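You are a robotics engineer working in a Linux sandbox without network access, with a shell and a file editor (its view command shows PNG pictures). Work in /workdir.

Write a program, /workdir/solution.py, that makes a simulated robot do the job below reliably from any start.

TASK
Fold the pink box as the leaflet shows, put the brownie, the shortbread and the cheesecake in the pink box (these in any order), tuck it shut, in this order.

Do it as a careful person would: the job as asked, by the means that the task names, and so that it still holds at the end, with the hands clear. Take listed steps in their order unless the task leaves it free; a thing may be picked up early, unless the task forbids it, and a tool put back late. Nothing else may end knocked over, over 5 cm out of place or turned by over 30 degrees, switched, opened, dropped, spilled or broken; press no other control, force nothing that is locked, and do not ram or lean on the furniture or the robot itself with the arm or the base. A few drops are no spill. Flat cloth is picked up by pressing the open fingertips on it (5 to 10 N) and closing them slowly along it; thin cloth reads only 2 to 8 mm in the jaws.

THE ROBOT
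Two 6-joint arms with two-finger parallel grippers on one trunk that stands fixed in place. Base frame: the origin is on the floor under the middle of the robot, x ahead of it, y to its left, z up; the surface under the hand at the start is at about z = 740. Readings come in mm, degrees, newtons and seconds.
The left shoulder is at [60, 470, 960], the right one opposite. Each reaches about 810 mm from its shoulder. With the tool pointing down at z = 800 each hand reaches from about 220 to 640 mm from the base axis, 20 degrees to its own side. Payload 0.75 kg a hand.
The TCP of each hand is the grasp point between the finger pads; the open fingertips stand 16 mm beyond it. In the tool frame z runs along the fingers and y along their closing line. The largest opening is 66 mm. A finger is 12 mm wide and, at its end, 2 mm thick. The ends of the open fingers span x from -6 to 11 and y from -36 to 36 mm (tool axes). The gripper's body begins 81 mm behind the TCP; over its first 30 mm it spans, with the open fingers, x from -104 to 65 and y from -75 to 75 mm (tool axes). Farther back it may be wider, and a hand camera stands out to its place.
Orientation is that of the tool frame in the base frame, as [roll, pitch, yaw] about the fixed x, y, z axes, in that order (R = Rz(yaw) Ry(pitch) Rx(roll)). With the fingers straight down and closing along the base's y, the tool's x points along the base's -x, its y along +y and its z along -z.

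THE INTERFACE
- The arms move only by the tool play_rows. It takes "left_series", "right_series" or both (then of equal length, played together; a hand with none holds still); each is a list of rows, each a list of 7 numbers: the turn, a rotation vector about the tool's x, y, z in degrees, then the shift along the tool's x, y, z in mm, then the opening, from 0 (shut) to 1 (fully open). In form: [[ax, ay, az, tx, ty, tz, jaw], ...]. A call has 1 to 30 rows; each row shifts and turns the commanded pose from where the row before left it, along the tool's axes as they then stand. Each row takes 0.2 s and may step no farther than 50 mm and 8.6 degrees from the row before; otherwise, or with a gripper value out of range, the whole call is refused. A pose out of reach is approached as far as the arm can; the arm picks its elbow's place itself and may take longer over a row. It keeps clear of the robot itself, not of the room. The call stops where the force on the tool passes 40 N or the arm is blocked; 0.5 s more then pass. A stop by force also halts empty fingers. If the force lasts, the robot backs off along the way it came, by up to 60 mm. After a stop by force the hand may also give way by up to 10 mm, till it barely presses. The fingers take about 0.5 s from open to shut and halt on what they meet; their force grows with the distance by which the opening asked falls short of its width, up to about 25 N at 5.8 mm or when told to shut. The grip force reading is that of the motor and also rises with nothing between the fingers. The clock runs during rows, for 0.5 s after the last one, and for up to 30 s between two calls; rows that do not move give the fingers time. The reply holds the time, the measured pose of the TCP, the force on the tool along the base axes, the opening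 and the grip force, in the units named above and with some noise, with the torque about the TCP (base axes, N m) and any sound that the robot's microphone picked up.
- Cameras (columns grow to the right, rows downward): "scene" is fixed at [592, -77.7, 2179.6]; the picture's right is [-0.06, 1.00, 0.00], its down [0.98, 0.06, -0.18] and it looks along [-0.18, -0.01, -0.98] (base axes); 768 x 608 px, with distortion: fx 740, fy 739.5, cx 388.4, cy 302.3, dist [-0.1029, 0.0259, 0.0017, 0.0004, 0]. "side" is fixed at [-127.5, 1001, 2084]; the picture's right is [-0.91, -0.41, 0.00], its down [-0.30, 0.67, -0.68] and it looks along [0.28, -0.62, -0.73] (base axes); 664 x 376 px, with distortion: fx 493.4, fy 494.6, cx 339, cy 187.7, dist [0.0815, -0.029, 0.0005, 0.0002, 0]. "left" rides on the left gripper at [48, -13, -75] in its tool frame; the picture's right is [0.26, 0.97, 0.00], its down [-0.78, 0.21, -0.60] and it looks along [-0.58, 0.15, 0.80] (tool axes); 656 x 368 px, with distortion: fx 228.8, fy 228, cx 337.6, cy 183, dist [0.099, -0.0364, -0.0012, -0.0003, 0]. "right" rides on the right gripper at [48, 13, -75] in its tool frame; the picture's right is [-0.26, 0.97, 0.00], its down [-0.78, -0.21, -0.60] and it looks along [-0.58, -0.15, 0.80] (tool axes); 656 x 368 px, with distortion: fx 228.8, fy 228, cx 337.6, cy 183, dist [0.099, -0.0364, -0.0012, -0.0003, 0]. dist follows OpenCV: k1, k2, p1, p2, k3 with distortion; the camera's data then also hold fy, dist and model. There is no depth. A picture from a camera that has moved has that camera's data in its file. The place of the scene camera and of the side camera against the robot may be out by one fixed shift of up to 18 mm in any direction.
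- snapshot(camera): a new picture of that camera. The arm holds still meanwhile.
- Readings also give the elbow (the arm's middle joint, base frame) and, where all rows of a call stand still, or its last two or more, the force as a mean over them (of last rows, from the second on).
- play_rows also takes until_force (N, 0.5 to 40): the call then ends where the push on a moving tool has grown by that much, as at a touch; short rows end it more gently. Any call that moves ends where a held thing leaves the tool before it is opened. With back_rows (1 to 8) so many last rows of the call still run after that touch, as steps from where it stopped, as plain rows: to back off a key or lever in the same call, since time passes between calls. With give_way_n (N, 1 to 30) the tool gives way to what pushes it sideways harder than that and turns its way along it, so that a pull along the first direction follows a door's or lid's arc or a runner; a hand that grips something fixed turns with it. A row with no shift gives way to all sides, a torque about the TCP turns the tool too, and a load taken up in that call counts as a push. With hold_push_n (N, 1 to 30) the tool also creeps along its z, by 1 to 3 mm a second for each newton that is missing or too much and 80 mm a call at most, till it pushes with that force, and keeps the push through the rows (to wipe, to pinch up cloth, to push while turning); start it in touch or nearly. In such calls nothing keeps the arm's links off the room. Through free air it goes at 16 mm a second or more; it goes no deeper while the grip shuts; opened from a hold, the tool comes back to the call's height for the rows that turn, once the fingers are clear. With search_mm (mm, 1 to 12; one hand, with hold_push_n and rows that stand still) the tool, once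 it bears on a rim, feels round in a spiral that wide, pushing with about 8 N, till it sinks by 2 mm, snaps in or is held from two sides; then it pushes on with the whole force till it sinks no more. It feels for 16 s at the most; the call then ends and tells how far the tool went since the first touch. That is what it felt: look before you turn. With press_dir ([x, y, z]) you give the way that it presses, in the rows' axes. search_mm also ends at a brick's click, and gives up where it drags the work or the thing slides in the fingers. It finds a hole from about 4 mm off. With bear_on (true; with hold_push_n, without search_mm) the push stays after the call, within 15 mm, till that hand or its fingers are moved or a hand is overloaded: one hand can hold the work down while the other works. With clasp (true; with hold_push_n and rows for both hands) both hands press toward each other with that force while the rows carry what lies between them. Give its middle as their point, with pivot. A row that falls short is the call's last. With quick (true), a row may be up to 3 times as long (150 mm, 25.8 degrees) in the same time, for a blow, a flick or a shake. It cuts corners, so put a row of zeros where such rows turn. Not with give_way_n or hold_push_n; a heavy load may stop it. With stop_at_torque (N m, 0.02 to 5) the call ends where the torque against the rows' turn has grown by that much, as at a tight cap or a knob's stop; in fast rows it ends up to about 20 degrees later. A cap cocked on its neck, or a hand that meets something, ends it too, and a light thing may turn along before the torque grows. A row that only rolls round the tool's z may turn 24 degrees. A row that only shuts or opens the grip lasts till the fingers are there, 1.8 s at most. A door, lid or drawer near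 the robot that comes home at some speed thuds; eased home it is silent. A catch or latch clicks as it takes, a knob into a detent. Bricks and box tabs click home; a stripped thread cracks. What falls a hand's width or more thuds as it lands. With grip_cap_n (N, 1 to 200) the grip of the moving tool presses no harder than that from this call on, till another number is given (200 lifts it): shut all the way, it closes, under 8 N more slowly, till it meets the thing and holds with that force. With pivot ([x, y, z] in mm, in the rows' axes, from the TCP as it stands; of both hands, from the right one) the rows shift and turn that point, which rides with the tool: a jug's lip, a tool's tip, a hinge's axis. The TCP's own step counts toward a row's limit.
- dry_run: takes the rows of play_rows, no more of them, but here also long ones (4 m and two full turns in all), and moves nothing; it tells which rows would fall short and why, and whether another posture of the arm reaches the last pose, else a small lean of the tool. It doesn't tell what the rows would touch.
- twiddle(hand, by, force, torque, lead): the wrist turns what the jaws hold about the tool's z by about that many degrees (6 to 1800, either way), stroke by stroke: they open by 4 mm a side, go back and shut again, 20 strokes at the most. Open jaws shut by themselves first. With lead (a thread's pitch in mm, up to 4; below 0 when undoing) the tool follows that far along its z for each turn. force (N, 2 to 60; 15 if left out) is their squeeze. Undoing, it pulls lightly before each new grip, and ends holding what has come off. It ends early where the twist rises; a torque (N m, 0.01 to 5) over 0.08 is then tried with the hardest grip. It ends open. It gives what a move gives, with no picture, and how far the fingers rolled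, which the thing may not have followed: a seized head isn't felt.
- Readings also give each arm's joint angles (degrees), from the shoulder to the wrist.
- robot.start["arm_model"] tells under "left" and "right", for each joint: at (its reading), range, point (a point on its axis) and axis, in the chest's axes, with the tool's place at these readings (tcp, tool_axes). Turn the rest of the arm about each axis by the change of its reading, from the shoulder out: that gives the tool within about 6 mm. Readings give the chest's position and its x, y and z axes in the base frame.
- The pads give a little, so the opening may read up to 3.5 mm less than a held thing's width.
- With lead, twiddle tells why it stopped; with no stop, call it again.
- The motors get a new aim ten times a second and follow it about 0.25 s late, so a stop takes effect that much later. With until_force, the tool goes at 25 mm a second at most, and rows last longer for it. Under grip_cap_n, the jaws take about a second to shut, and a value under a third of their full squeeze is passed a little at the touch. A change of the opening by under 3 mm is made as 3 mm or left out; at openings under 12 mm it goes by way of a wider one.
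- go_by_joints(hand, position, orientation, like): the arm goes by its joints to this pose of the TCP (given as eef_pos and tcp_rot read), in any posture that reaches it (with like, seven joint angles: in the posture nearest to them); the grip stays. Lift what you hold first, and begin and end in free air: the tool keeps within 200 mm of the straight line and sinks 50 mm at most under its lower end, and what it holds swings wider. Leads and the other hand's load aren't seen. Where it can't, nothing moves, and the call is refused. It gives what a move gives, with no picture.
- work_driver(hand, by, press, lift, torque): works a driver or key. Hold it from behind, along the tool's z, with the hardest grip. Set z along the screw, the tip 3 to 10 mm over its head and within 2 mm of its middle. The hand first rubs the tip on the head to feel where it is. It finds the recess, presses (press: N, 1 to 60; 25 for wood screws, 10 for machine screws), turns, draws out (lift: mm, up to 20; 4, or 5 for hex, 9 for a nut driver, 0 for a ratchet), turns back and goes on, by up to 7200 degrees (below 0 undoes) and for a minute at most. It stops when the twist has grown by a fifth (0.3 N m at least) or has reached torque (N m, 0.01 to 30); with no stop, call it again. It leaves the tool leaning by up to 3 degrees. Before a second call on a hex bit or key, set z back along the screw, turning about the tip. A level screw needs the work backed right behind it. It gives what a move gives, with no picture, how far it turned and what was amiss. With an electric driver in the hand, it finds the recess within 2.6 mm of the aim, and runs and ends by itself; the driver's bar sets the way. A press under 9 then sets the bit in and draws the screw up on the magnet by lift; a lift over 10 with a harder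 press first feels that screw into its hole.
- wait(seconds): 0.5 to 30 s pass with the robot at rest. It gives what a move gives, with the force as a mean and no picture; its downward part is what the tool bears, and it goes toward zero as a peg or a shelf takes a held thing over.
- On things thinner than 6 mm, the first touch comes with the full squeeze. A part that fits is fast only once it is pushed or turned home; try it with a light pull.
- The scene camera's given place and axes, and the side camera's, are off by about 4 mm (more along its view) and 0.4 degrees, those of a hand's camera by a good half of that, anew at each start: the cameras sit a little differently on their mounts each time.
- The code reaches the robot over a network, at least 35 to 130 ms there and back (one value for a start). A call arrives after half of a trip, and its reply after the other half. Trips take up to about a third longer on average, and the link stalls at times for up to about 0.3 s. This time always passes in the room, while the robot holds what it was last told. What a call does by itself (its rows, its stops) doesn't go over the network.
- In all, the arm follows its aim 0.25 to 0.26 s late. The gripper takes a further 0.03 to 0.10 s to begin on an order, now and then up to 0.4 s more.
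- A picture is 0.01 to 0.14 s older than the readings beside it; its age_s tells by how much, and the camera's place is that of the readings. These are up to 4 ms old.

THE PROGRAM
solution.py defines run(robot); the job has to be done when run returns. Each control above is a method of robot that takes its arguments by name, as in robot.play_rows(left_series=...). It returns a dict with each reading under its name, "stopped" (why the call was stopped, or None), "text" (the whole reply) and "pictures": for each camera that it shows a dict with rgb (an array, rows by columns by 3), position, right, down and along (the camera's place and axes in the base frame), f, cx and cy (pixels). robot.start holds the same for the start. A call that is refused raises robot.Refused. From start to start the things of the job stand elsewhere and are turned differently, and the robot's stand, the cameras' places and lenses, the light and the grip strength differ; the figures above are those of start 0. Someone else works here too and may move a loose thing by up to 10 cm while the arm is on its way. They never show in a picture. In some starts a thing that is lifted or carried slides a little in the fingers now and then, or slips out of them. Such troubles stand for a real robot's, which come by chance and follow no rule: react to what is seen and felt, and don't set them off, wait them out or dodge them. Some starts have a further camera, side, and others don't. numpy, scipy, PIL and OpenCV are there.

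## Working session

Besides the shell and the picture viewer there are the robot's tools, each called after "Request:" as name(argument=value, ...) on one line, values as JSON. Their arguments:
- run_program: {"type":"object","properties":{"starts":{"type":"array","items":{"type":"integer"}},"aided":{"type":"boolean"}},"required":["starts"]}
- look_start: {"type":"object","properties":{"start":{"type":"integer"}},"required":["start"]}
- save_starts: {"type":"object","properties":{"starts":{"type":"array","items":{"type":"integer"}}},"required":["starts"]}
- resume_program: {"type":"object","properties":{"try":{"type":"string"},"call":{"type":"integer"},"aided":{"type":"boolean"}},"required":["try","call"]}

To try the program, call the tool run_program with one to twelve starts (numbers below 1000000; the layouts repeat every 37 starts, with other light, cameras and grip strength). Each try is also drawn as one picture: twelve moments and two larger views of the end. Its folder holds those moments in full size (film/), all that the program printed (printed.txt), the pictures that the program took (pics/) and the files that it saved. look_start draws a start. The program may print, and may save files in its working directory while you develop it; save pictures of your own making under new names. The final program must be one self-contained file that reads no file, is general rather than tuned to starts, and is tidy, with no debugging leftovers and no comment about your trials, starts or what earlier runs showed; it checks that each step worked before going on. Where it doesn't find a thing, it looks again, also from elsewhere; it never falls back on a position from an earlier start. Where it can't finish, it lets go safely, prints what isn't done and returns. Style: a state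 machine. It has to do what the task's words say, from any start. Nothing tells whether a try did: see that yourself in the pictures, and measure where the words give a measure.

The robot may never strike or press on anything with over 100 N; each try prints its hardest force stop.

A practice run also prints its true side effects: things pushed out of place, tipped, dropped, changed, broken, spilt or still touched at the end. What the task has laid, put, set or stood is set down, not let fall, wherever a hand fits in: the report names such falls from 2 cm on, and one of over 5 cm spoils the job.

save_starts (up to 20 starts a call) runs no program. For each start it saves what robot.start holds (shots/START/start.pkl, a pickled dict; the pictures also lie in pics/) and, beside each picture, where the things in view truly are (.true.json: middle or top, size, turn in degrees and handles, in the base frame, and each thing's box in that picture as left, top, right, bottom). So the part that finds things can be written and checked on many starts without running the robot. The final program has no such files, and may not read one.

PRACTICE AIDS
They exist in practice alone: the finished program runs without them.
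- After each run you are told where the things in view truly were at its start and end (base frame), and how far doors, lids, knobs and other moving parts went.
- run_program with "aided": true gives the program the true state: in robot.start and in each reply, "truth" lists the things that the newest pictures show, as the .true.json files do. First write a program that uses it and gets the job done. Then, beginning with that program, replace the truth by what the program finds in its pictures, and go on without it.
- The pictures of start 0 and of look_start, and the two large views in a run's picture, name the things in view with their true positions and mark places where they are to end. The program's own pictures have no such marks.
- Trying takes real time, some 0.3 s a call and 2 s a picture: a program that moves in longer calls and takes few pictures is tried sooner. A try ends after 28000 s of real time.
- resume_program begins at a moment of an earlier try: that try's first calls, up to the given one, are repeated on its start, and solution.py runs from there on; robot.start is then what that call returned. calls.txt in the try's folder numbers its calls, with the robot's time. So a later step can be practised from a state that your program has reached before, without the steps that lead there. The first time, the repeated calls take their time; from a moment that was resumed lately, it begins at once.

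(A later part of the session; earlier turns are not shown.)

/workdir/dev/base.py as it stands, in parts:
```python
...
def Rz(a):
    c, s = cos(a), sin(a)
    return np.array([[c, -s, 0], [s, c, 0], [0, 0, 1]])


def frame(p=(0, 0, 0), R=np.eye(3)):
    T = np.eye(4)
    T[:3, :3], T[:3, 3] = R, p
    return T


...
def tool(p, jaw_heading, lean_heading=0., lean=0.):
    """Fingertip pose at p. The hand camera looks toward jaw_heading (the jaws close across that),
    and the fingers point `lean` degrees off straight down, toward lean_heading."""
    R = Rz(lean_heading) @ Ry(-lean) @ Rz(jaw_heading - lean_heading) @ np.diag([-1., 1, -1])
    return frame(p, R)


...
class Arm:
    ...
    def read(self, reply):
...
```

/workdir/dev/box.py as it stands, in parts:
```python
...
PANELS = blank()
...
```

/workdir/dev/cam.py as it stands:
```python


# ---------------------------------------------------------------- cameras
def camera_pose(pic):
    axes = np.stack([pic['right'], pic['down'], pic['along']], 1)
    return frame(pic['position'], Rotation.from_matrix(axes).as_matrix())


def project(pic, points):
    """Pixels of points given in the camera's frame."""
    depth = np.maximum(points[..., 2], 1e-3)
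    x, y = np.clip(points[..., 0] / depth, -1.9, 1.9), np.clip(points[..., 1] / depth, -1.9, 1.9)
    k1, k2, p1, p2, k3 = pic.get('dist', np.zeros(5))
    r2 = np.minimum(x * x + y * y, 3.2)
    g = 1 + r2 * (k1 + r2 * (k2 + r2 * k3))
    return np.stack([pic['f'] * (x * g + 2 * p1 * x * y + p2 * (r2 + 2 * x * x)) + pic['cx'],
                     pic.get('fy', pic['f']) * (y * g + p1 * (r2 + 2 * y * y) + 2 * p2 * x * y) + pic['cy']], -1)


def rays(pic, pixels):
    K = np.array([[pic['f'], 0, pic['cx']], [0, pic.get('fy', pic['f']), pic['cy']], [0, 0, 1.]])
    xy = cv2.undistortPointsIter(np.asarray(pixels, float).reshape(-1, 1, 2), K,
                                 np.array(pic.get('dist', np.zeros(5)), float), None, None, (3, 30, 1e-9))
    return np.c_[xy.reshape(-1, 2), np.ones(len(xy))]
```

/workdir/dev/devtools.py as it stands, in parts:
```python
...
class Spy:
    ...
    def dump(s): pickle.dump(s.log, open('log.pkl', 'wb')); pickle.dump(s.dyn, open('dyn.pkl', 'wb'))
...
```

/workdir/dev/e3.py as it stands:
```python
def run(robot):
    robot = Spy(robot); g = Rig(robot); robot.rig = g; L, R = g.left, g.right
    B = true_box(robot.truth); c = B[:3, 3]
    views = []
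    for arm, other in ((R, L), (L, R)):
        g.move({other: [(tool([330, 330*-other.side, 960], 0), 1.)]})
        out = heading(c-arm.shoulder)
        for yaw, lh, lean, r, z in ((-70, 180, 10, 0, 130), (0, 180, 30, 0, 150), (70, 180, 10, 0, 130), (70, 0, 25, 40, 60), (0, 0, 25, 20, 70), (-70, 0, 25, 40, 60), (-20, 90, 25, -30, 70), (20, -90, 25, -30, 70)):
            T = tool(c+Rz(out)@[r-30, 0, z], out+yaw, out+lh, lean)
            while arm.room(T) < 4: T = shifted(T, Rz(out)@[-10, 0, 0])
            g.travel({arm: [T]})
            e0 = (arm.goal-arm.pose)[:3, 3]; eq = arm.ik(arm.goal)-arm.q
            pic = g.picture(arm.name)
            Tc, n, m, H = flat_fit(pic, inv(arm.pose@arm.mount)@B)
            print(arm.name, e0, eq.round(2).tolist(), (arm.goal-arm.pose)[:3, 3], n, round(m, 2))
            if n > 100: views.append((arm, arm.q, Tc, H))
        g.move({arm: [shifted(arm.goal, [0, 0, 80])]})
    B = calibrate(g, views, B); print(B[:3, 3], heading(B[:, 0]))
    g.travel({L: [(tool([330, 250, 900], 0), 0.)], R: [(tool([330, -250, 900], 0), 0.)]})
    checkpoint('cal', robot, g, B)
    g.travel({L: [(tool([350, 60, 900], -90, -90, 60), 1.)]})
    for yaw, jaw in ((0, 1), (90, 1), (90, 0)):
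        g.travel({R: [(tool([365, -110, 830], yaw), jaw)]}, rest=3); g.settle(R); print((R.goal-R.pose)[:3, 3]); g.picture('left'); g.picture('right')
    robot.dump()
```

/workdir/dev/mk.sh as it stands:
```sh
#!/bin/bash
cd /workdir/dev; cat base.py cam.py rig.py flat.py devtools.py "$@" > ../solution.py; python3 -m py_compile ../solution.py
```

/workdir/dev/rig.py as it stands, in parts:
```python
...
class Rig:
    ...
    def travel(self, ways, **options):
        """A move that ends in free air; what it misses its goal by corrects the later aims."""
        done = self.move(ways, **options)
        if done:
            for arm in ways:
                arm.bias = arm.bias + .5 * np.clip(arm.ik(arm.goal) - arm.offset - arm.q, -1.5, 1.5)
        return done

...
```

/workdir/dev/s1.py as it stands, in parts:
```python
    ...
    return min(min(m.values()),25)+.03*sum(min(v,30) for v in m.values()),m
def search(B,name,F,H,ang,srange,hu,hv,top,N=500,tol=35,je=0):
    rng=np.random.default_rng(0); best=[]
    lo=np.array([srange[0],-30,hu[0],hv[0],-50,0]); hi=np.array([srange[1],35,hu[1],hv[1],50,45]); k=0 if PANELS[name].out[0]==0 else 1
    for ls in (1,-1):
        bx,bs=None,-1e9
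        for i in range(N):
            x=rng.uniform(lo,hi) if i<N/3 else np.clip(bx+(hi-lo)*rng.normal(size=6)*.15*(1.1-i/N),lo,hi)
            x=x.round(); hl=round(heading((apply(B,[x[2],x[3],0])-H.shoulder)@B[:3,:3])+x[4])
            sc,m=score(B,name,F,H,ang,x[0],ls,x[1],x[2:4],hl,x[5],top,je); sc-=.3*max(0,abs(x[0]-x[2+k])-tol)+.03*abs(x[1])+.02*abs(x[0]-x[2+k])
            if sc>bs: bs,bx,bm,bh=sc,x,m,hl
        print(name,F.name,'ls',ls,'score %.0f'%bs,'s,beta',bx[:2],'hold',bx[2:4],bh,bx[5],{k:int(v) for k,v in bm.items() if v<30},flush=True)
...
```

```bash
cd /workdir; sed -i 's/tol=35,je=0)/tol=35,je=.45)/' dev/s1.py; cat > /tmp/s2.py <<'E'
__name__='x'
exec(open('/workdir/dev/s1.py').read())
tray={'far side':88,'near side':88,'front':90,'rim':90,'inner':90,**{n:85 for n in PANELS if 'ear' in n}}
if sys.argv[1]=='a':
    B=frame([403,-70,740],Rz(90))
    search(B,'far side',R,L,{},(-80,80),(-80,80),(-30,55),135,tol=30)
    search(B,'far side',R,L,{'near side':81},(-80,80),(-80,80),(-30,55),135,tol=30)
    for F,H in ((R,L),(L,R)):
        search(B,'near side',F,H,{},(-80,80),(-80,80),(-55,30),135,tol=30)
        search(B,'near side',F,H,{'far side':81},(-80,80),(-80,80),(-55,30),135,tol=30)
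else:
    B=frame([400,110,740],Rz(90))
    search(B,'far wing',R,L,tray,(-300,-210),(-300,-170),(-30,55),160,tol=40,N=500)
    search(B,'far wing',R,L,{**tray,'near wing':95},(-300,-210),(-300,-170),(-30,55),160,tol=40,N=500)
    search(B,'near wing',R,L,tray,(-300,-210),(-300,-170),(-55,30),160,tol=40,N=500)
    search(B,'near wing',R,L,{**tray,'far wing':95},(-300,-210),(-300,-170),(-55,30),160,tol=40,N=500)
    search(B,'flap',R,L,{**tray,'far wing':95,'near wing':95},(-50,50),(-270,-195),(-40,40),165,N=500,tol=15)
E
python3 /tmp/s2.py a > /tmp/o1 & python3 /tmp/s2.py b > /tmp/o2; wait; cat /tmp/o1 /tmp/o2
python3 - <<'E'
s=open('/workdir/dev/e3.py').read(); s=s[:s.index("    g.travel({L: [(tool([350, 60")]
s=s.replace("print(arm.name, e0, eq.round(2).tolist(), (arm.goal-arm.pose)[:3, 3], n, round(m, 2))","print(n, round(m, 2), end='; ')").replace("if n > 100:","if n > 100 and m < .3:")
open('/workdir/dev/e3.py','w').write(s+"    robot.dump()\n")
E
sed -i 's/cat base.py cam.py rig.py flat.py/cat base.py cam.py rig.py box.py flat.py/' dev/mk.sh; sed -i "/for v, e in zip(views, errs(x)): print/d" dev/flat.py; dev/mk.sh e3.py
```

```text
far side right ls 1 score 29 s,beta [-80.   8.] hold [-54.  54.] -121 45.0 {'roomH': 25, 'roomF': 22, 'Htable': 23, 'hh': 24, 'leaf': 21}
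far side right ls -1 score 29 s,beta [-78.  -6.] hold [-52.  55.] -124 45.0 {'roomH': 29, 'roomF': 22, 'Htable': 23, 'hh': 24, 'leaf': 22}
far side right ls 1 score 13 s,beta [-80.  10.] hold [-80.  55.] -135 44.0 {'roomH': 21, 'roomF': 25, 'Htable': 25, 'hh': 14, 'leaf': 21, 'Hbox': 6}
far side right ls -1 score 20 s,beta [-58. -29.] hold [-28.  25.] -176 37.0 {'roomH': 29, 'hh': 15, 'leaf': 13, 'Hbox': 13}
near side right ls 1 score 8 s,beta [62. -0.] hold [65.  2.] -94 9.0 {'roomH': 26, 'hh': 0, 'plat': 12}
near side right ls -1 score 20 s,beta [20.  0.] hold [ 35. -55.] -179 44.0 {'Htable': 25, 'hh': 12, 'plat': 12}
near side right ls 1 score 8 s,beta [62. -0.] hold [65.  2.] -94 9.0 {'roomH': 26, 'hh': 0, 'plat': 12}
near side right ls -1 score 17 s,beta [-11.  18.] hold [ 19. -22.] -173 45.0 {'roomH': 24, 'roomF': 13, 'Htable': 23, 'hh': 11, 'plat': 12, 'Hbox': 12}
near side left ls 1 score 18 s,beta [29. 19.] hold [ -0. -26.] 7 44.0 {'Htable': 25, 'hh': 13, 'plat': 12, 'Hbox': 22}
near side left ls -1 score 19 s,beta [-28. -16.] hold [-27. -55.] 3 39.0 {'roomF': 27, 'hh': 13, 'plat': 12}
near side left ls 1 score 18 s,beta [13. 27.] hold [-17. -25.] -4 39.0 {'roomH': 29, 'roomF': 18, 'hh': 13, 'plat': 12, 'Hbox': 12}
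near side left ls -1 score 13 s,beta [ 9. -7.] hold [  1. -55.] 2 36.0 {'hh': 9, 'plat': 12, 'Hbox': 6}
far wing right ls 1 score 14 s,beta [-263.    5.] hold [-259.   55.] -134 45.0 {'roomH': 21, 'roomF': 28, 'Htable': 23, 'hh': 14, 'Hbox': 7}
far wing right ls -1 score 14 s,beta [-222.  -30.] hold [-182.   51.] -102 39.0 {'leaf': 26, 'Hbox': 7}
far wing right ls 1 score 14 s,beta [-262.   -0.] hold [-238.   52.] -117 44.0 {'roomH': 19, 'roomF': 23, 'Htable': 25, 'hh': 15, 'Hbox': 6}
far wing right ls -1 score 21 s,beta [-217.  -30.] hold [-177.   14.] -99 35.0 {'roomH': 23, 'hh': 14, 'leaf': 26, 'Hbox': 14}
near wing right ls 1 score 8 s,beta [-224.    1.] hold [-224.  -40.] -134 36.0 {'roomH': 8, 'hh': 0, 'plat': 21, 'Hbox': 28}
near wing right ls -1 score 15 s,beta [-241.   16.] hold [-204.   -6.] -176 44.0 {'roomH': 27, 'roomF': 10, 'Htable': 25, 'hh': 12, 'plat': 21, 'Hbox': 9}
near wing right ls 1 score 8 s,beta [-225.   -0.] hold [-192.  -28.] -142 29.0 {'roomH': 22, 'hh': 0, 'plat': 21, 'Hbox': 23}
near wing right ls -1 score 15 s,beta [-241.   16.] hold [-204.   -6.] -176 44.0 {'roomH': 27, 'roomF': 10, 'Htable': 25, 'hh': 12, 'plat': 21, 'Hbox': 9}
flap right ls 1 score 21 s,beta [20. 35.] hold [-198.    4.] -168 33.0 {'roomF': 15, 'hh': 16, 'Hbox': 15, 'Fbox': 23}
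flap right ls -1 score 17 s,beta [-23.   8.] hold [-197.  -13.] -172 43.0 {'roomH': 23, 'Htable': 27, 'hh': 12, 'Hbox': 9}
```

Request:
run_program(starts=[23], aided=true)

```text
start 23: the program ran to its end; ended at 51 s after 37 calls; force stops 0; side effects: none; picture: runs/022_start23/film.png
truly, at the start (base frame, mm): pink box middle [396.0, -62.0, 741.0], turned 178.0 degrees; brownie middle [436.0, 206.0, 751.0], turned -148.0 degrees; pink box inside top [396.0, -64.0, 743.0], turned 178.0 degrees; shortbread middle [308.0, 267.0, 749.0], turned -5.0 degrees; cheesecake middle [529.0, 270.0, 751.0], turned 179.0 degrees; pink box right side middle [279.0, -57.0, 741.0], turned to 0.0 degrees (shut 90.0, open 0.0); pink box front wall middle [401.0, 60.0, 741.0], turned to -0.0 degrees (shut 90.0, open 0.0); pink box back wall middle [391.0, -184.0, 741.0], turned to -0.0 degrees (shut 90.0, open 0.0); pink box right front ear middle [284.0, 65.0, 741.0], turned to -0.0 degrees (shut 90.0, open 0.0); pink box right back ear middle [274.0, -179.0, 741.0], turned to 0.0 degrees (shut 90.0, open 0.0); pink box wall top middle [402.0, 89.0, 741.0], turned to -0.0 degrees (shut 90.0, open 0.0); pink box left side middle [513.0, -67.0, 741.0], turned to 0.0 degrees (shut 90.0, open 0.0); pink box inner wall middle [404.0, 117.0, 741.0], turned to 0.0 degrees (shut 90.0, open 0.0); pink box left front ear middle [518.0, 55.0, 741.0], turned to -0.0 degrees (shut 90.0, open 0.0); pink box left back ear middle [508.0, -189.0, 741.0], turned to 0.0 degrees (shut 90.0, open 0.0); pink box lid middle [386.0, -301.0, 741.0], turned to 0.0 degrees (shut 90.0, open 0.0)
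truly, at the end (base frame, mm): pink box middle [396.0, -62.0, 741.0], turned 178.0 degrees; brownie middle [436.0, 206.0, 751.0], turned -148.0 degrees; pink box inside top [396.0, -64.0, 743.0], turned 178.0 degrees; shortbread middle [308.0, 267.0, 749.0], turned -5.0 degrees; cheesecake middle [529.0, 270.0, 751.0], turned 179.0 degrees; pink box right lid wing middle [279.0, -300.0, 741.0], turned to 0.0 degrees (shut 90.0, open 0.0); pink box lid middle [386.0, -301.0, 741.0], turned to 0.0 degrees (shut 90.0, open 0.0); pink box right back ear middle [274.0, -179.0, 741.0], turned to 0.0 degrees (shut 90.0, open 0.0); pink box back wall middle [391.0, -184.0, 741.0], turned to -0.0 degrees (shut 90.0, open 0.0); pink box inner wall middle [404.0, 117.0, 741.0], turned to 0.0 degrees (shut 90.0, open 0.0); pink box lid flap middle [382.0, -414.0, 741.0], turned to 0.0 degrees (shut 90.0, open 0.0); pink box wall top middle [402.0, 89.0, 741.0], turned to -0.0 degrees (shut 90.0, open 0.0); pink box left lid wing middle [493.0, -309.0, 741.0], turned to 0.0 degrees (shut 90.0, open 0.0); pink box right front ear middle [284.0, 65.0, 741.0], turned to -0.0 degrees (shut 90.0, open 0.0); pink box left back ear middle [508.0, -189.0, 741.0], turned to 0.0 degrees (shut 90.0, open 0.0); pink box right side middle [279.0, -57.0, 741.0], turned to 0.0 degrees (shut 90.0, open 0.0)
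truly, parts that move: pink box right side turns from 90 (shut) to 0 (open) degrees: 0 at the start, 0 to 0 on the way, 0 at the end; pink box front wall turns from 90 (shut) to 0 (open) degrees: -0 at the start, -0 to -0 on the way, -0 at the end; pink box back wall turns from 90 (shut) to 0 (open) degrees: -0 at the start, -0 to -0 on the way, -0 at the end; pink box right front ear turns from 90 (shut) to 0 (open) degrees: -0 at the start, -0 to -0 on the way, -0 at the end; pink box right back ear turns from 90 (shut) to 0 (open) degrees: 0 at the start, 0 to 0 on the way, 0 at the end; pink box wall top turns from 90 (shut) to 0 (open) degrees: -0 at the start, -0 to -0 on the way, -0 at the end; pink box left side turns from 90 (shut) to 0 (open) degrees: 0 at the start, 0 to 0 on the way, 0 at the end; pink box inner wall turns from 90 (shut) to 0 (open) degrees: 0 at the start, 0 to 0 on the way, 0 at the end
281 0.16; 320 0.16; 209 0.1; 152 0.09; 197 0.14; 125 0.09; 168 0.14; 216 0.09; 328 0.12; 133 0.16; 189 0.17; 168 0.09; 235 0.14; 236 0.11; 190 0.16; 251 0.19; left offset [0.49, 0.02, 0.32, -1.14, -1.66, -0.26] mount [-3.0, -0.7, 3.17, -0.18, 0.12, 0.15]
right offset [0.0, 0.08, -0.41, -0.04, 0.06, -0.51] mount [1.31, 0.43, -1.29, 0.03, 0.16, 0.08]
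[398.6 -62.6 740.9] 87.24536313622662
CHECKPOINT cal call 37
```

```bash
cd /workdir; ls; ls dev; wc -l dev/*.py; cat dev/mk.sh; cat dev/base.py
```

```text
__pycache__
dev
pics
runs
shots
solution.py
start0
a1.py
a2.py
a3.py
a4.py
base.py
box.py
cam.py
coll.py
devtools.py
e1.py
e10.py
e2.py
e3.py
e4.py
e5.py
e6.py
e7.py
e8.py
e9.py
flat.py
geo.py
kin.py
kinlib.py
lib0.py
med.py
mk.sh
mock.py
mont.py
rect.py
rig.py
s1.py
vis0.py
xp.py
   12 dev/a1.py
   37 dev/a2.py
   15 dev/a3.py
   15 dev/a4.py
  158 dev/base.py
   67 dev/box.py
   24 dev/cam.py
   31 dev/coll.py
   40 dev/devtools.py
   16 dev/e1.py
   19 dev/e10.py
   18 dev/e2.py
   21 dev/e3.py
   31 dev/e4.py
   20 dev/e5.py
   25 dev/e6.py
   30 dev/e7.py
   30 dev/e8.py
   20 dev/e9.py
   70 dev/flat.py
   26 dev/geo.py
   12 dev/kin.py
   18 dev/kinlib.py
   64 dev/lib0.py
   33 dev/med.py
   33 dev/mock.py
   14 dev/mont.py
   17 dev/rect.py
  125 dev/rig.py
   39 dev/s1.py
   72 dev/vis0.py
   14 dev/xp.py
 1166 total
#!/bin/bash
cd /workdir/dev; cat base.py cam.py rig.py box.py flat.py devtools.py "$@" > ../solution.py; python3 -m py_compile ../solution.py
import numpy as np
import cv2
from scipy.optimize import least_squares
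from scipy.spatial.transform import Rotation

# ---------------------------------------------------------------- geometry
inv = np.linalg.inv
norm = np.linalg.norm
HANDS = ('left', 'right')
X, Y, Z = np.eye(3)


def rotm(degrees):
    return Rotation.from_rotvec(np.radians(degrees)).as_matrix()


def rotvec(R):
    return np.degrees(Rotation.from_matrix(R).as_rotvec())


def cos(a):
    return np.cos(np.radians(a))


def sin(a):
    return np.sin(np.radians(a))


def heading(v):
    return np.degrees(np.arctan2(v[1], v[0]))


def wrap(a, period=360.):
    return (a + period / 2) % period - period / 2


def Ry(a):
    c, s = cos(a), sin(a)
    return np.array([[c, 0, s], [0, 1, 0], [-s, 0, c]])


def Rz(a):
    c, s = cos(a), sin(a)
    return np.array([[c, -s, 0], [s, c, 0], [0, 0, 1]])


def frame(p=(0, 0, 0), R=np.eye(3)):
    T = np.eye(4)
    T[:3, :3], T[:3, 3] = R, p
    return T


def apply(T, points):
    return np.asarray(points, float) @ T[:3, :3].T + T[:3, 3]


def twist(x):
    return frame(x[:3], rotm(x[3:]))


def untwist(T):
    return np.r_[T[:3, 3], rotvec(T[:3, :3])]


def shifted(T, d):
    return frame(d) @ T


def between(A, B, t):
    return frame(A[:3, 3] + t * (B[:3, 3] - A[:3, 3]), A[:3, :3] @ rotm(t * rotvec(A[:3, :3].T @ B[:3, :3])))


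def tool(p, jaw_heading, lean_heading=0., lean=0.):
    """Fingertip pose at p. The hand camera looks toward jaw_heading (the jaws close across that),
    and the fingers point `lean` degrees off straight down, toward lean_heading."""
    R = Rz(lean_heading) @ Ry(-lean) @ Rz(jaw_heading - lean_heading) @ np.diag([-1., 1, -1])
    return frame(p, R)


# ---------------------------------------------------------------- arms
TIP = 16.                                   # fingertips beyond the TCP
UPPER, FORE, WRIST = np.array([59.5, 0, 300.]), 300., 199.7 + TIP
Q_MIN = np.array([-175., -104, 2, -175, -105, -175])
Q_MAX = np.array([175., 70, 178, 175, 126, 175])
FRICTION = np.array([.22, .6, .48, .2, .2, .2])      # dead band of each joint, degrees
STIFFNESS = np.array([90., 280, 240, 55, 100, 20])      # N m / rad
MAX_JAW = 66.


class Arm:
    """Kinematics of one arm, with the offsets between its motors' readings and its true joints."""

    def __init__(self, name):
        self.name = name
        self.side = 1. if name == 'right' else -1.
        self.shoulder = np.array([60., -470 * self.side, 960.])
        self.offset = np.zeros(6)
        self.mount = None                   # camera in the fingertip frame
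        self.given_mount = None
        self.aim = None                     # pose last commanded, in the motors' terms
        self.goal = None                    # true pose last wanted
        self.lead = np.zeros(6)             # how far the aim runs ahead, against friction
        self.bias = np.zeros(6)
        self.jaw = 1.
        self.push = np.zeros(3)             # force that the fingertips are to press with
        self.q = None

    def fk(self, q):
        turn = Rz(self.side * q[0])
        fore = turn @ Ry(q[1] + q[2])
        R = fore @ Rz(self.side * q[3]) @ Ry(q[4]) @ Rz(self.side * q[5])
        return frame(self.shoulder + turn @ Ry(q[1]) @ UPPER + FORE * fore[:, 2] + WRIST * R[:, 2], R)

    def ik(self, T):
        w = T[:3, 3] - WRIST * T[:3, 2] - self.shoulder
        r, upper = np.hypot(w[0], w[1]), norm(UPPER)
        c = (w @ w - upper ** 2 - FORE ** 2) / (2 * upper * FORE)
        if abs(c) > 1:
            return None
        bend, crank = np.arccos(c), np.arctan2(UPPER[0], UPPER[2])
        lift = np.arctan2(r, w[2]) - np.arctan2(FORE * np.sin(bend), upper + FORE * np.cos(bend))
        q1, q2, q3 = heading(w), np.degrees(lift - crank), np.degrees(bend + crank)
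        W = (Rz(q1) @ Ry(q2 + q3)).T @ T[:3, :3]
        q5 = np.degrees(np.arccos(np.clip(W[2, 2], -1, 1)))
        return np.array([self.side * q1, q2, q3, self.side * heading(W[:2, 2]), q5,
                         self.side * heading([-W[2, 0], W[2, 1]])])

    def jacobian(self, q):
        """Fingertip millimetres per joint degree."""
        p = self.fk(q)[:3, 3]
        return np.stack([(self.fk(q + .01 * e)[:3, 3] - p) / .01 for e in np.eye(6)], 1)

    def wind_up(self, q, force):
        """Degrees by which the joints' aims must run ahead to press with this force."""
        if not np.any(force):
            return np.zeros(6)
        return np.degrees(np.degrees(self.jacobian(q).T @ force) / 1000 / STIFFNESS)

    def room(self, T):
        """Degrees to the nearest joint limit or singular posture; negative where T is out of reach."""
        q = self.ik(T)
        if q is None:
            return -99.
        q = q - self.offset
        return min((q - Q_MIN).min(), (Q_MAX - q).min(), (q[2] - 20) / 2, (q[4] - 8) / 2, 130 - abs(q[3]))

    def read(self, reply):
        R = Rotation.from_euler('xyz', reply[self.name + '_tcp_rot'], degrees=True).as_matrix()
        self.reading = frame(reply[self.name + '_eef_pos'], R) @ frame((0, 0, TIP))
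        q = self.ik(self.reading)
        self.q = np.delete(np.array(reply[self.name + '_joint angles'], float), 2) if q is None else q
        self.width = reply[self.name + '_grip_width']
        self.force = np.array(reply[self.name + '_force'], float)
        self.torque = np.array(reply[self.name + '_ft_torque'], float)

    @property
    def pose(self):
        return self.fk(self.q + self.offset)
```

```bash
cd /workdir; cat dev/cam.py dev/rig.py
```

```text
# ---------------------------------------------------------------- cameras
def camera_pose(pic):
    axes = np.stack([pic['right'], pic['down'], pic['along']], 1)
    return frame(pic['position'], Rotation.from_matrix(axes).as_matrix())


def project(pic, points):
    """Pixels of points given in the camera's frame."""
    depth = np.maximum(points[..., 2], 1e-3)
    x, y = np.clip(points[..., 0] / depth, -1.9, 1.9), np.clip(points[..., 1] / depth, -1.9, 1.9)
    k1, k2, p1, p2, k3 = pic.get('dist', np.zeros(5))
    r2 = np.minimum(x * x + y * y, 3.2)
    g = 1 + r2 * (k1 + r2 * (k2 + r2 * k3))
    return np.stack([pic['f'] * (x * g + 2 * p1 * x * y + p2 * (r2 + 2 * x * x)) + pic['cx'],
                     pic.get('fy', pic['f']) * (y * g + p1 * (r2 + 2 * y * y) + 2 * p2 * x * y) + pic['cy']], -1)


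def rays(pic, pixels):
    K = np.array([[pic['f'], 0, pic['cx']], [0, pic.get('fy', pic['f']), pic['cy']], [0, 0, 1.]])
    xy = cv2.undistortPointsIter(np.asarray(pixels, float).reshape(-1, 1, 2), K,
                                 np.array(pic.get('dist', np.zeros(5)), float), None, None, (3, 30, 1e-9))
    return np.c_[xy.reshape(-1, 2), np.ones(len(xy))]


class Trouble(Exception):
    """A step could not be done."""


class Rig:
    """Moves both arms through true fingertip poses, and takes pictures."""

    def __init__(self, robot):
        self.robot = robot
        self.arms = {name: Arm(name) for name in HANDS}
        self.left, self.right = self.arms['left'], self.arms['right']
        self.take(robot.start)
        for arm in self.arms.values():
            arm.aim, arm.goal, arm.jaw = arm.reading, arm.pose, min(1., arm.width / MAX_JAW)
            if arm.name in robot.start.get('pictures', {}):
                arm.mount = arm.given_mount = inv(arm.reading) @ camera_pose(robot.start['pictures'][arm.name])

    def take(self, reply):
        self.reply = reply
        for arm in self.arms.values():
            arm.read(reply)

    def picture(self, camera):
        return self.robot.snapshot(camera=camera)['pictures'][camera]

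    @staticmethod
    def sampled(arm, way, step, turn):
        """The way cut into short steps. Its points are poses, or (pose, opening) or (pose, opening, force)."""
        A, jaw_a, push_a, out = arm.goal, arm.jaw, arm.push, []
        for point in way:
            B, jaw_b, push_b = ((point if isinstance(point, tuple) else (point,)) + (None, None))[:3]
            jaw_b = jaw_a if jaw_b is None else jaw_b
            push_b = np.zeros(3) if push_b is None else np.asarray(push_b, float)
            tcp = frame((0, 0, -TIP))
            far = max(norm((B - A)[:3, 3]), norm(((B - A) @ tcp)[:3, 3]), norm(push_b - push_a))
            n = int(max(1, np.ceil(far / step - 1e-6), np.ceil(norm(rotvec(A[:3, :3].T @ B[:3, :3])) / turn - 1e-6)))
            out += [(between(A, B, t), jaw_a + (jaw_b - jaw_a) * t, push_a + (push_b - push_a) * t)
                    for t in np.arange(1, n + 1) / n]
            A, jaw_a, push_a = B, jaw_b, push_b
        return out

    @staticmethod
    def aims(arm, path):
        """Motor aims for the path: each joint's aim leads by its dead band in the way it moves."""
        q_was, lead, out = arm.ik(arm.goal), arm.lead, []
        for T, jaw, push in path:
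            q = arm.ik(T)
            if q is None or (q - arm.offset > Q_MAX - 1).any() or (q - arm.offset < Q_MIN + 1).any():
                raise Trouble('the %s arm cannot reach %s' % (arm.name, np.round(T[:3, 3])))
            lead = np.clip(lead + 4 * (q - q_was), -FRICTION, FRICTION)
            out.append((arm.fk(q - arm.offset + arm.bias + lead + arm.wind_up(q, push)), jaw, T, lead, push))
            q_was = q
        return out

    def play(self, plans, **options):
        """Sends the aims as rows. False if a call was stopped."""
        count = max(len(plan) for plan in plans.values())
        steps = {arm: [] for arm in plans}
        was = {arm: arm.aim for arm in plans}
        for i in range(count):
            now = {arm: plan[min(i, len(plan) - 1)] for arm, plan in plans.items()}
            size = max(np.max(norm(self.row(was[arm], now[arm][0], 0)[:6].reshape(2, 3), axis=1) / (8.4, 48))
                       for arm in plans)
            n = max(1, int(np.ceil(size)))
            for arm in plans:
                steps[arm] += [(between(was[arm], now[arm][0], k / n),) + now[arm][1:] for k in range(1, n + 1)]
                was[arm] = now[arm][0]
        total = len(next(iter(steps.values())))
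        for i in range(0, total, 30):
            series = {}
            for arm, plan in steps.items():
                rows = series[arm.name + '_series'] = []
                for aim, arm.jaw, arm.goal, arm.lead, arm.push in plan[i:i + 30]:
                    rows.append(self.row(arm.aim, aim, arm.jaw).tolist())
                    arm.aim = aim
            self.take(self.robot.play_rows(**series, **options))
            if self.reply['stopped'] or 'out of reach' in self.reply['text']:
                self.lost(plans)
                return False
        return True

    def lost(self, arms):
        print('   STOP', self.reply['stopped'], [l for l in self.reply['text'].split('\n') if 'reach' in l])
        for arm in arms:
            arm.aim, arm.goal, arm.lead, arm.push = arm.reading, arm.pose, np.zeros(6), np.zeros(3)

    @staticmethod
    def row(A, B, jaw):
        tcp = frame((0, 0, -TIP))
        D = inv(A @ tcp) @ B @ tcp
        return np.r_[rotvec(D[:3, :3]), D[:3, 3], np.clip(jaw, 0, 1)]

    def move(self, ways, step=32., turn=7., rest=0, **options):
        """Each arm follows its way; `step` and `turn` are the most per row."""
        plans = {}
        for arm, way in ways.items():
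            path = self.sampled(arm, way, step, turn)
            plans[arm] = self.aims(arm, path + path[-1:] * rest)
        return self.play(plans, **options)

    def travel(self, ways, **options):
        """A move that ends in free air; what it misses its goal by corrects the later aims."""
        done = self.move(ways, **options)
        if done:
            for arm in ways:
                arm.bias = arm.bias + .5 * np.clip(arm.ik(arm.goal) - arm.offset - arm.q, -1.5, 1.5)
        return done

    def settle(self, *arms, within=1., tries=3):
        """Takes up what is left between goal and true pose, in free air."""
        for _ in range(tries):
            plans = {}
            for arm in arms:
                if norm((arm.goal - arm.pose)[:3, 3]) > within:
                    wanted = arm.ik(arm.goal) - arm.offset
                    miss = wanted - arm.q
                    same = (miss * arm.lead > 0) & (abs(arm.lead) > .8 * FRICTION)
                    lead = np.where(abs(miss) > .07, np.sign(miss) * FRICTION * .85, arm.lead * .7)
                    arm.bias = arm.bias + np.where(same, .6, .25) * np.clip(miss, -1, 1)
                    plans[arm] = [(arm.fk(wanted + arm.bias + lead), arm.jaw, arm.goal, lead, arm.push)] * 2
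            if not plans:
                return
            self.play(plans)
```

```bash
cd /workdir; cat dev/box.py dev/flat.py dev/devtools.py dev/xp.py
```

```text
# ---------------------------------------------------------------- the box
# Box frame: origin under the middle of the base, u (x) toward the front wall, v (y) across, z up.
TABLE = 740.
CARD = 3.


def mirrored(half):
    return half + [(u, -v) for u, v in half[::-1]]


class Panel:
    """A flat piece of the blank. It turns up about a crease through `pivot`, from which it lies toward `out`."""

    def __init__(self, parent, pivot, out, outline):
        self.parent, self.pivot, self.out = parent, np.r_[pivot, CARD / 2], np.r_[out, 0.]
        self.outline = np.array(outline, float)
        if cv2.contourArea(self.outline.astype(np.float32), True) < 0:
            self.outline = self.outline[::-1]

    def hinge(self, angle):
        return frame(self.pivot) @ frame(R=rotm(angle * np.cross(self.out, Z))) @ frame(-self.pivot)


def blank():
    panels = {
        'base': Panel(None, (0, 0), (0, 0), mirrored([(96.6, 91.5), (-96.6, 91.5)])),
        'front': Panel('base', (96.6, 0), (1, 0), mirrored([(147.7, 92), (96.6, 92)])),
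        'rim': Panel('front', (147.7, 0), (1, 0), mirrored([(154.4, 88.5), (147.7, 88.5)])),
        'inner': Panel('rim', (154.4, 0), (1, 0), mirrored([(203.3, 32.5), (206.3, 34.5), (206.3, 66), (203.3, 68),
                                                            (203.3, 86), (154.4, 88.5)])),
        'back': Panel('base', (-96.6, 0), (-1, 0), mirrored([(-96.6, 92), (-147.7, 92)])),
        'lid': Panel('back', (-147.7, 0), (-1, 0), mirrored([(-147.7, 87.2), (-331, 87.2)])),
        'flap': Panel('lid', (-331, 0), (-1, 0), mirrored([(-331, 83), (-374.5, 70.5)]))}
    for name, s in (('far', -1), ('near', 1)):
        panels[name + ' side'] = Panel('base', (0, 91.5 * s), (0, s), np.array(
            [(93.2, 91.5), (93.2, 142.7), (-93.2, 142.7), (-93.2, 91.5)]) * (1, s))
        panels[name + ' wing'] = Panel('lid', (0, 87.2 * s), (0, s), np.array(
            [(-155, 87.2), (-156, 95), (-162, 105), (-178, 118), (-202, 130.5), (-308, 130.5), (-325, 87.2)]) * (1, s))
        for end, t in (('front', 1), ('back', -1)):
            panels['%s %s ear' % (name, end)] = Panel(name + ' side', (93.2 * t, 0), (t, 0), np.array(
                [(93.2, 94.5), (152.3, 94.5), (152.3, 131), (132.5, 141), (93.2, 141)]) * (t, s))
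    return panels


PANELS = blank()


def unfolded(angles):
    """Where each panel lies in the box frame, for these crease angles."""
    poses = {}
    for name, panel in PANELS.items():
        poses[name] = poses[panel.parent] @ panel.hinge(angles.get(name, 0.)) if panel.parent else np.eye(4)
    return poses


# ---------------------------------------------------------------- hand poses at the box
CHISEL = (-2., 10.3)                        # a fingertip's edge, along the tool's x


def hand(p, looks, lean=0., roll=0., y=0.):
    """Pose with the lowest fingertip corner at p. The camera looks toward the heading `looks`; the fingers point
    `lean` degrees toward that heading and `roll` degrees to its left; the finger is `y` left of the middle."""
    R = Rz(looks) @ rotm([roll, 0, 0]) @ Ry(-lean) @ np.diag([-1., 1, -1])
    x = np.interp(lean, (-4, 4), CHISEL)
    return frame(p, R) @ frame((-x, -y, 0))


TABLE = 740.
HALF = [(203.3, 0), (203.3, 32.5), (206.3, 34.5), (206.3, 66), (203.3, 68), (203.3, 86), (154.4, 88.5), (147.7, 88.5), (147.7, 92), (96.6, 92), (96.6, 94.5), (152.5, 94.5), (152.5, 131), (133, 141), (93.2, 141), (93.2, 142.7), (-93.2, 142.7), (-93.2, 141), (-132, 141), (-152, 131), (-152, 94.5), (-96.6, 94.5), (-96.6, 92), (-147.7, 92), (-147.7, 87.2), (-155, 87.2), (-156, 95), (-162, 105), (-178, 118), (-202, 130.5), (-308, 130.5), (-325, 87.2), (-331, 87.2), (-331, 83), (-374.5, 70.5)]
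OUT = np.array(HALF + [(u, -v) for u, v in HALF[:0:-1]])
SLOTS = [np.array([(88, s*33), (91.8, s*33), (91.8, s*68), (88, s*68)])[::-s] for s in (1, -1)]
def samples(polys, ds=3):
    P = []; N = []
    for poly in polys:
        for a, b in zip(poly, np.roll(poly, -1, 0)):
            L = np.linalg.norm(b-a)
            if L < 6: continue
            t = (b-a)/L
            for s in np.linspace(2, L-2, max(2, int(L/ds))): P.append(a+t*s); N.append([t[1], -t[0]])
    return np.array(P), np.array(N)
def flat_fit(cam, T, radii=(30, 20, 12, 6, 4, 3, 3), dbg=None):
    f = cv2.GaussianBlur(cam['rgb'].astype(np.float32), (0, 0), 0.7)+2; bg = f[..., 2]/f[..., 1]; rg = f[..., 0]/f[..., 1]
    blue = f[..., 2]; H, W = blue.shape
    pink = ((bg > 0.85) & (rg > 1.13) & (blue > 50)).astype(np.float32)
    wood = ((bg < 0.72) & (rg > 1.2) & (f[..., 0] > 45)).astype(np.float32)
    P2, N2 = samples([OUT]+SLOTS); app = apply
    for rad in radii:
        c = inv(T)[:3, 3]
        z = np.where(((c[:2]-P2)*N2).sum(1) > 0, 0.3, 2.9)
        P = np.c_[P2, z]; N = np.c_[N2, 0*z]; Tn = np.c_[-N2[:, 1], N2[:, 0], 0*z]
        Pc = app(T, P); uv = project(cam, Pc)
        t = project(cam, app(T, P+Tn*.5))-uv; n = np.c_[t[:, 1], -t[:, 0]]; n /= np.linalg.norm(n, axis=1)[:, None]+1e-9
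        n *= np.sign(((project(cam, app(T, P+N*.5))-uv)*n).sum(1))[:, None]
        ok = (Pc[:, 2] > 20) & (np.hypot(Pc[:, 0], Pc[:, 1]) < 1.6*Pc[:, 2]) & (uv[:, 0] > 4) & (uv[:, 0] < W-5) & (uv[:, 1] > 4) & (uv[:, 1] < H-5)
        P, uv, n = P[ok], uv[ok], n[ok]
        if len(P) < 20: return T, 0, 9, None
        s = np.arange(-rad-3, rad+3.1, .5)
        G = (uv[:, None]+s[None, :, None]*n[:, None]).astype(np.float32)
        smp = lambda im: cv2.remap(im, G[..., 0], G[..., 1], cv2.INTER_LINEAR, borderMode=cv2.BORDER_CONSTANT)
        pk, wd, bl = smp(pink), smp(wood), smp(blue)
        sc = (bl[:, 5:-7]-bl[:, 7:-5])*(pk[:, :-12] > .5)*((wd[:, 12:] > .5) | (wd[:, 9:-3] > .5))
        sc = sc*(1-0.3*np.abs(s[6:-6])/rad)
        k = sc.argmax(1); i = np.arange(len(k)); good = (sc[i, k] > 8) & (k > 0) & (k < sc.shape[1]-1)
        gr = bl[:, 5:-7]-bl[:, 7:-5]; kk = np.clip(k, 1, sc.shape[1]-2)
        a, b, c = gr[i, kk-1], gr[i, kk], gr[i, kk+1]
        off = s[6:-6][k]+.5*np.clip(.5*(a-c)/np.minimum(a-2*b+c, -1e-3), -1, 1)
        P, n, tgt = P[good], n[good], (uv+off[:, None]*n)[good]
        if len(P) < 20: return T, 0, 9, None
        for it in range(4):
            res = lambda T: ((project(cam, app(T, P))-tgt)*n).sum(1)
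            r0 = res(T)
            J = np.stack([(res(twist(e*.01)@T)-r0)/.01 for e in np.eye(6)], 1)
            w = 1/(1+(r0/max(.6, rad/4))**2)
            Hs = J.T@(J*w[:, None])
            T = twist(np.linalg.solve(Hs+np.diag([.02]*3+[.05]*3)*(rad*rad/4), -J.T@(w*r0)))@T
    r0 = res(T)
    return T, int((abs(r0) < 1).sum()), float(np.median(abs(r0))), Hs
def calibrate(rig, views, B0):
    """views: (arm, q, box->camera, information)"""
    arms = list(rig.arms.values())
    prior = np.r_[np.tile(np.r_[1, .6, .6, 2, 2, 2.5, 2, 2, 2, .3, .3, .3], 2), 30, 30, 1., 5]
    W = [np.linalg.cholesky(inv(inv(H+1e-6*np.eye(6))*.7**2+np.diag([.4]*3+[.08]*3)**2)).T for _, _, _, H in views]
    def box(x): return frame(B0[:3, 3]+x[24:27], Rz(x[27])@B0[:3, :3])
    def errs(x):
        out = []
        for arm, q, T, _ in views:
            y = x[12*arms.index(arm):][:12]
            out.append(untwist(inv(arm.fk(q+y[:6])@arm.given_mount@twist(y[6:]))@box(x)@inv(T)))
        return out
    x = least_squares(lambda x: np.r_[np.concatenate([w@e for w, e in zip(W, errs(x*prior))]), x], np.zeros(28), loss='soft_l1', f_scale=2).x*prior
    for i, arm in enumerate(arms):
        q = arm.ik(arm.goal)-arm.offset
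        arm.offset = x[12*i:12*i+6]; arm.mount = arm.given_mount@twist(x[12*i+6:12*i+12]); arm.goal = arm.fk(q+arm.offset)
        print(arm.name, 'offset', arm.offset.round(2).tolist(), 'mount', x[12*i+6:12*i+12].round(2).tolist())
    return box(x)


import pickle, os, time, sys
np.set_printoptions(precision=1, suppress=True, linewidth=220)
SHORT = {'back wall': 'BW', 'front wall': 'FW', 'wall top': 'WT', 'inner wall': 'IW', 'left side': 'LS', 'right side': 'RS', 'left back ear': 'lb', 'left front ear': 'lf', 'right back ear': 'rb', 'right front ear': 'rf', 'lid': 'LID', 'lid flap': 'FL', 'left lid wing': 'LW', 'right lid wing': 'RW'}
class Spy:
    """Counts calls, keeps the newest truth, logs pictures."""
    def __init__(s, robot):
        s._r = robot; s.start = robot.start; s.Refused = robot.Refused; s.n = 0; s.truth = robot.start.get('truth'); s.log = []; s.rig = None; s.dyn = []
    def __getattr__(s, name):
        f = getattr(s._r, name)
        def call(**kw):
            r = f(**kw); s.n += 1
            if r.get('truth'): s.truth = r['truth']
            extra = [l for l in r['text'].split('\n') if l and not l.startswith(('time_s', 'left_', 'right_', 'chest', 'left joints allow', 'right joints allow', 'taken'))]
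            if extra: print('   !!', s.n, [e[:200] for e in extra])
            if name == 'snapshot' and s.rig is not None:
                s.log.append(dict(n=s.n, cam=kw['camera'], pic=r['pictures'][kw['camera']], truth=s.truth, arms={h: dict(q=a.q.copy(), pose=a.pose, mount=a.mount, offset=a.offset.copy(), width=a.width) for h, a in s.rig.arms.items()}))
            if s.rig is not None and name != 'snapshot':
                s.dyn.append(dict(n=s.n, t=r['time_s'], truth=s.truth, arms={h: dict(aim=a.aim, goal=a.goal, lead=a.lead, bias=a.bias, push=a.push, offset=a.offset, pos=r[h+'_eef_pos'], rot=r[h+'_tcp_rot'], F=r[h+'_force'], M=r[h+'_ft_torque'], w=r[h+'_grip_width']) for h, a in s.rig.arms.items()}))
            return r
        return call
    def dump(s): pickle.dump(s.log, open('log.pkl', 'wb')); pickle.dump(s.dyn, open('dyn.pkl', 'wb'))
def true_box(truth):
    T = {t['name']: t for t in truth}
    P = np.array([T[n][k] for n in ('pink box back wall', 'pink box front wall') for k in ('pivot',) if n in T] + [T['pink box']['centre']])[:, :2]
    a = T['pink box']['yaw']-90
    if len(P) == 3: a = (a + a + wrap(heading(P[1]-P[0])-a))/2
    return frame([*T['pink box']['centre'][:2], 740], Rz(a))
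def angles(truth):
    if not truth: return ''
    A = {SHORT[t['name'][9:]]: t['now'] for t in truth if 'now' in t}
    return ' '.join('%s=%.0f' % (k, A[k]) for k in SHORT.values() if k in A and abs(A[k]) > .5) + ' | ' + ' '.join('%s y%d t%s' % ([int(v) for v in t['centre']], t['yaw'], t['tilt']) for t in truth if t['name'] == 'pink box')
def checkpoint(name, spy, rig, extra=None):
    pickle.dump(dict(n=spy.n, arms={h: dict(a.__dict__) for h, a in rig.arms.items()}, extra=extra), open(f'ck_{name}.pkl', 'wb'))
    print('CHECKPOINT', name, 'call', spy.n)
def restore(path, spy, rig):
    d = pickle.load(open(path, 'rb')); spy.n = d['n']
    for h, a in rig.arms.items(): a.__dict__.update(d['arms'][h])
    return d['extra']
def begin(robot, ck):
    global rb, g, L, R, B
    rb = Spy(robot); g = Rig(rb); rb.rig = g; L, R = g.left, g.right
    B = restore('/workdir/runs/'+ck, rb, g)
    return rb
def bt(p, jh, lh=0., lean=0., at=(4, 0, 0)):
    return B @ tool(p, jh, lh, lean) @ frame(-np.array(at, float))
def where(a, at=(4, 0, 0)): return apply(inv(B) @ a.pose, at)
def rep(tag, a=None, at=(4, 0, 0)):
    print(rb.n, tag, '' if a is None else '%s want %s F %s w %.1f' % (where(a, at), apply(inv(B)@a.goal, at), B[:3, :3].T@a.force, a.width), angles(rb.truth))
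def F(u, v, z): return B[:3, :3] @ np.array([u, v, z], float)
def ang(n='LS'):
    for t in rb.truth:
        if 'now' in t and SHORT[t['name'][9:]] == n: return t['now']
```

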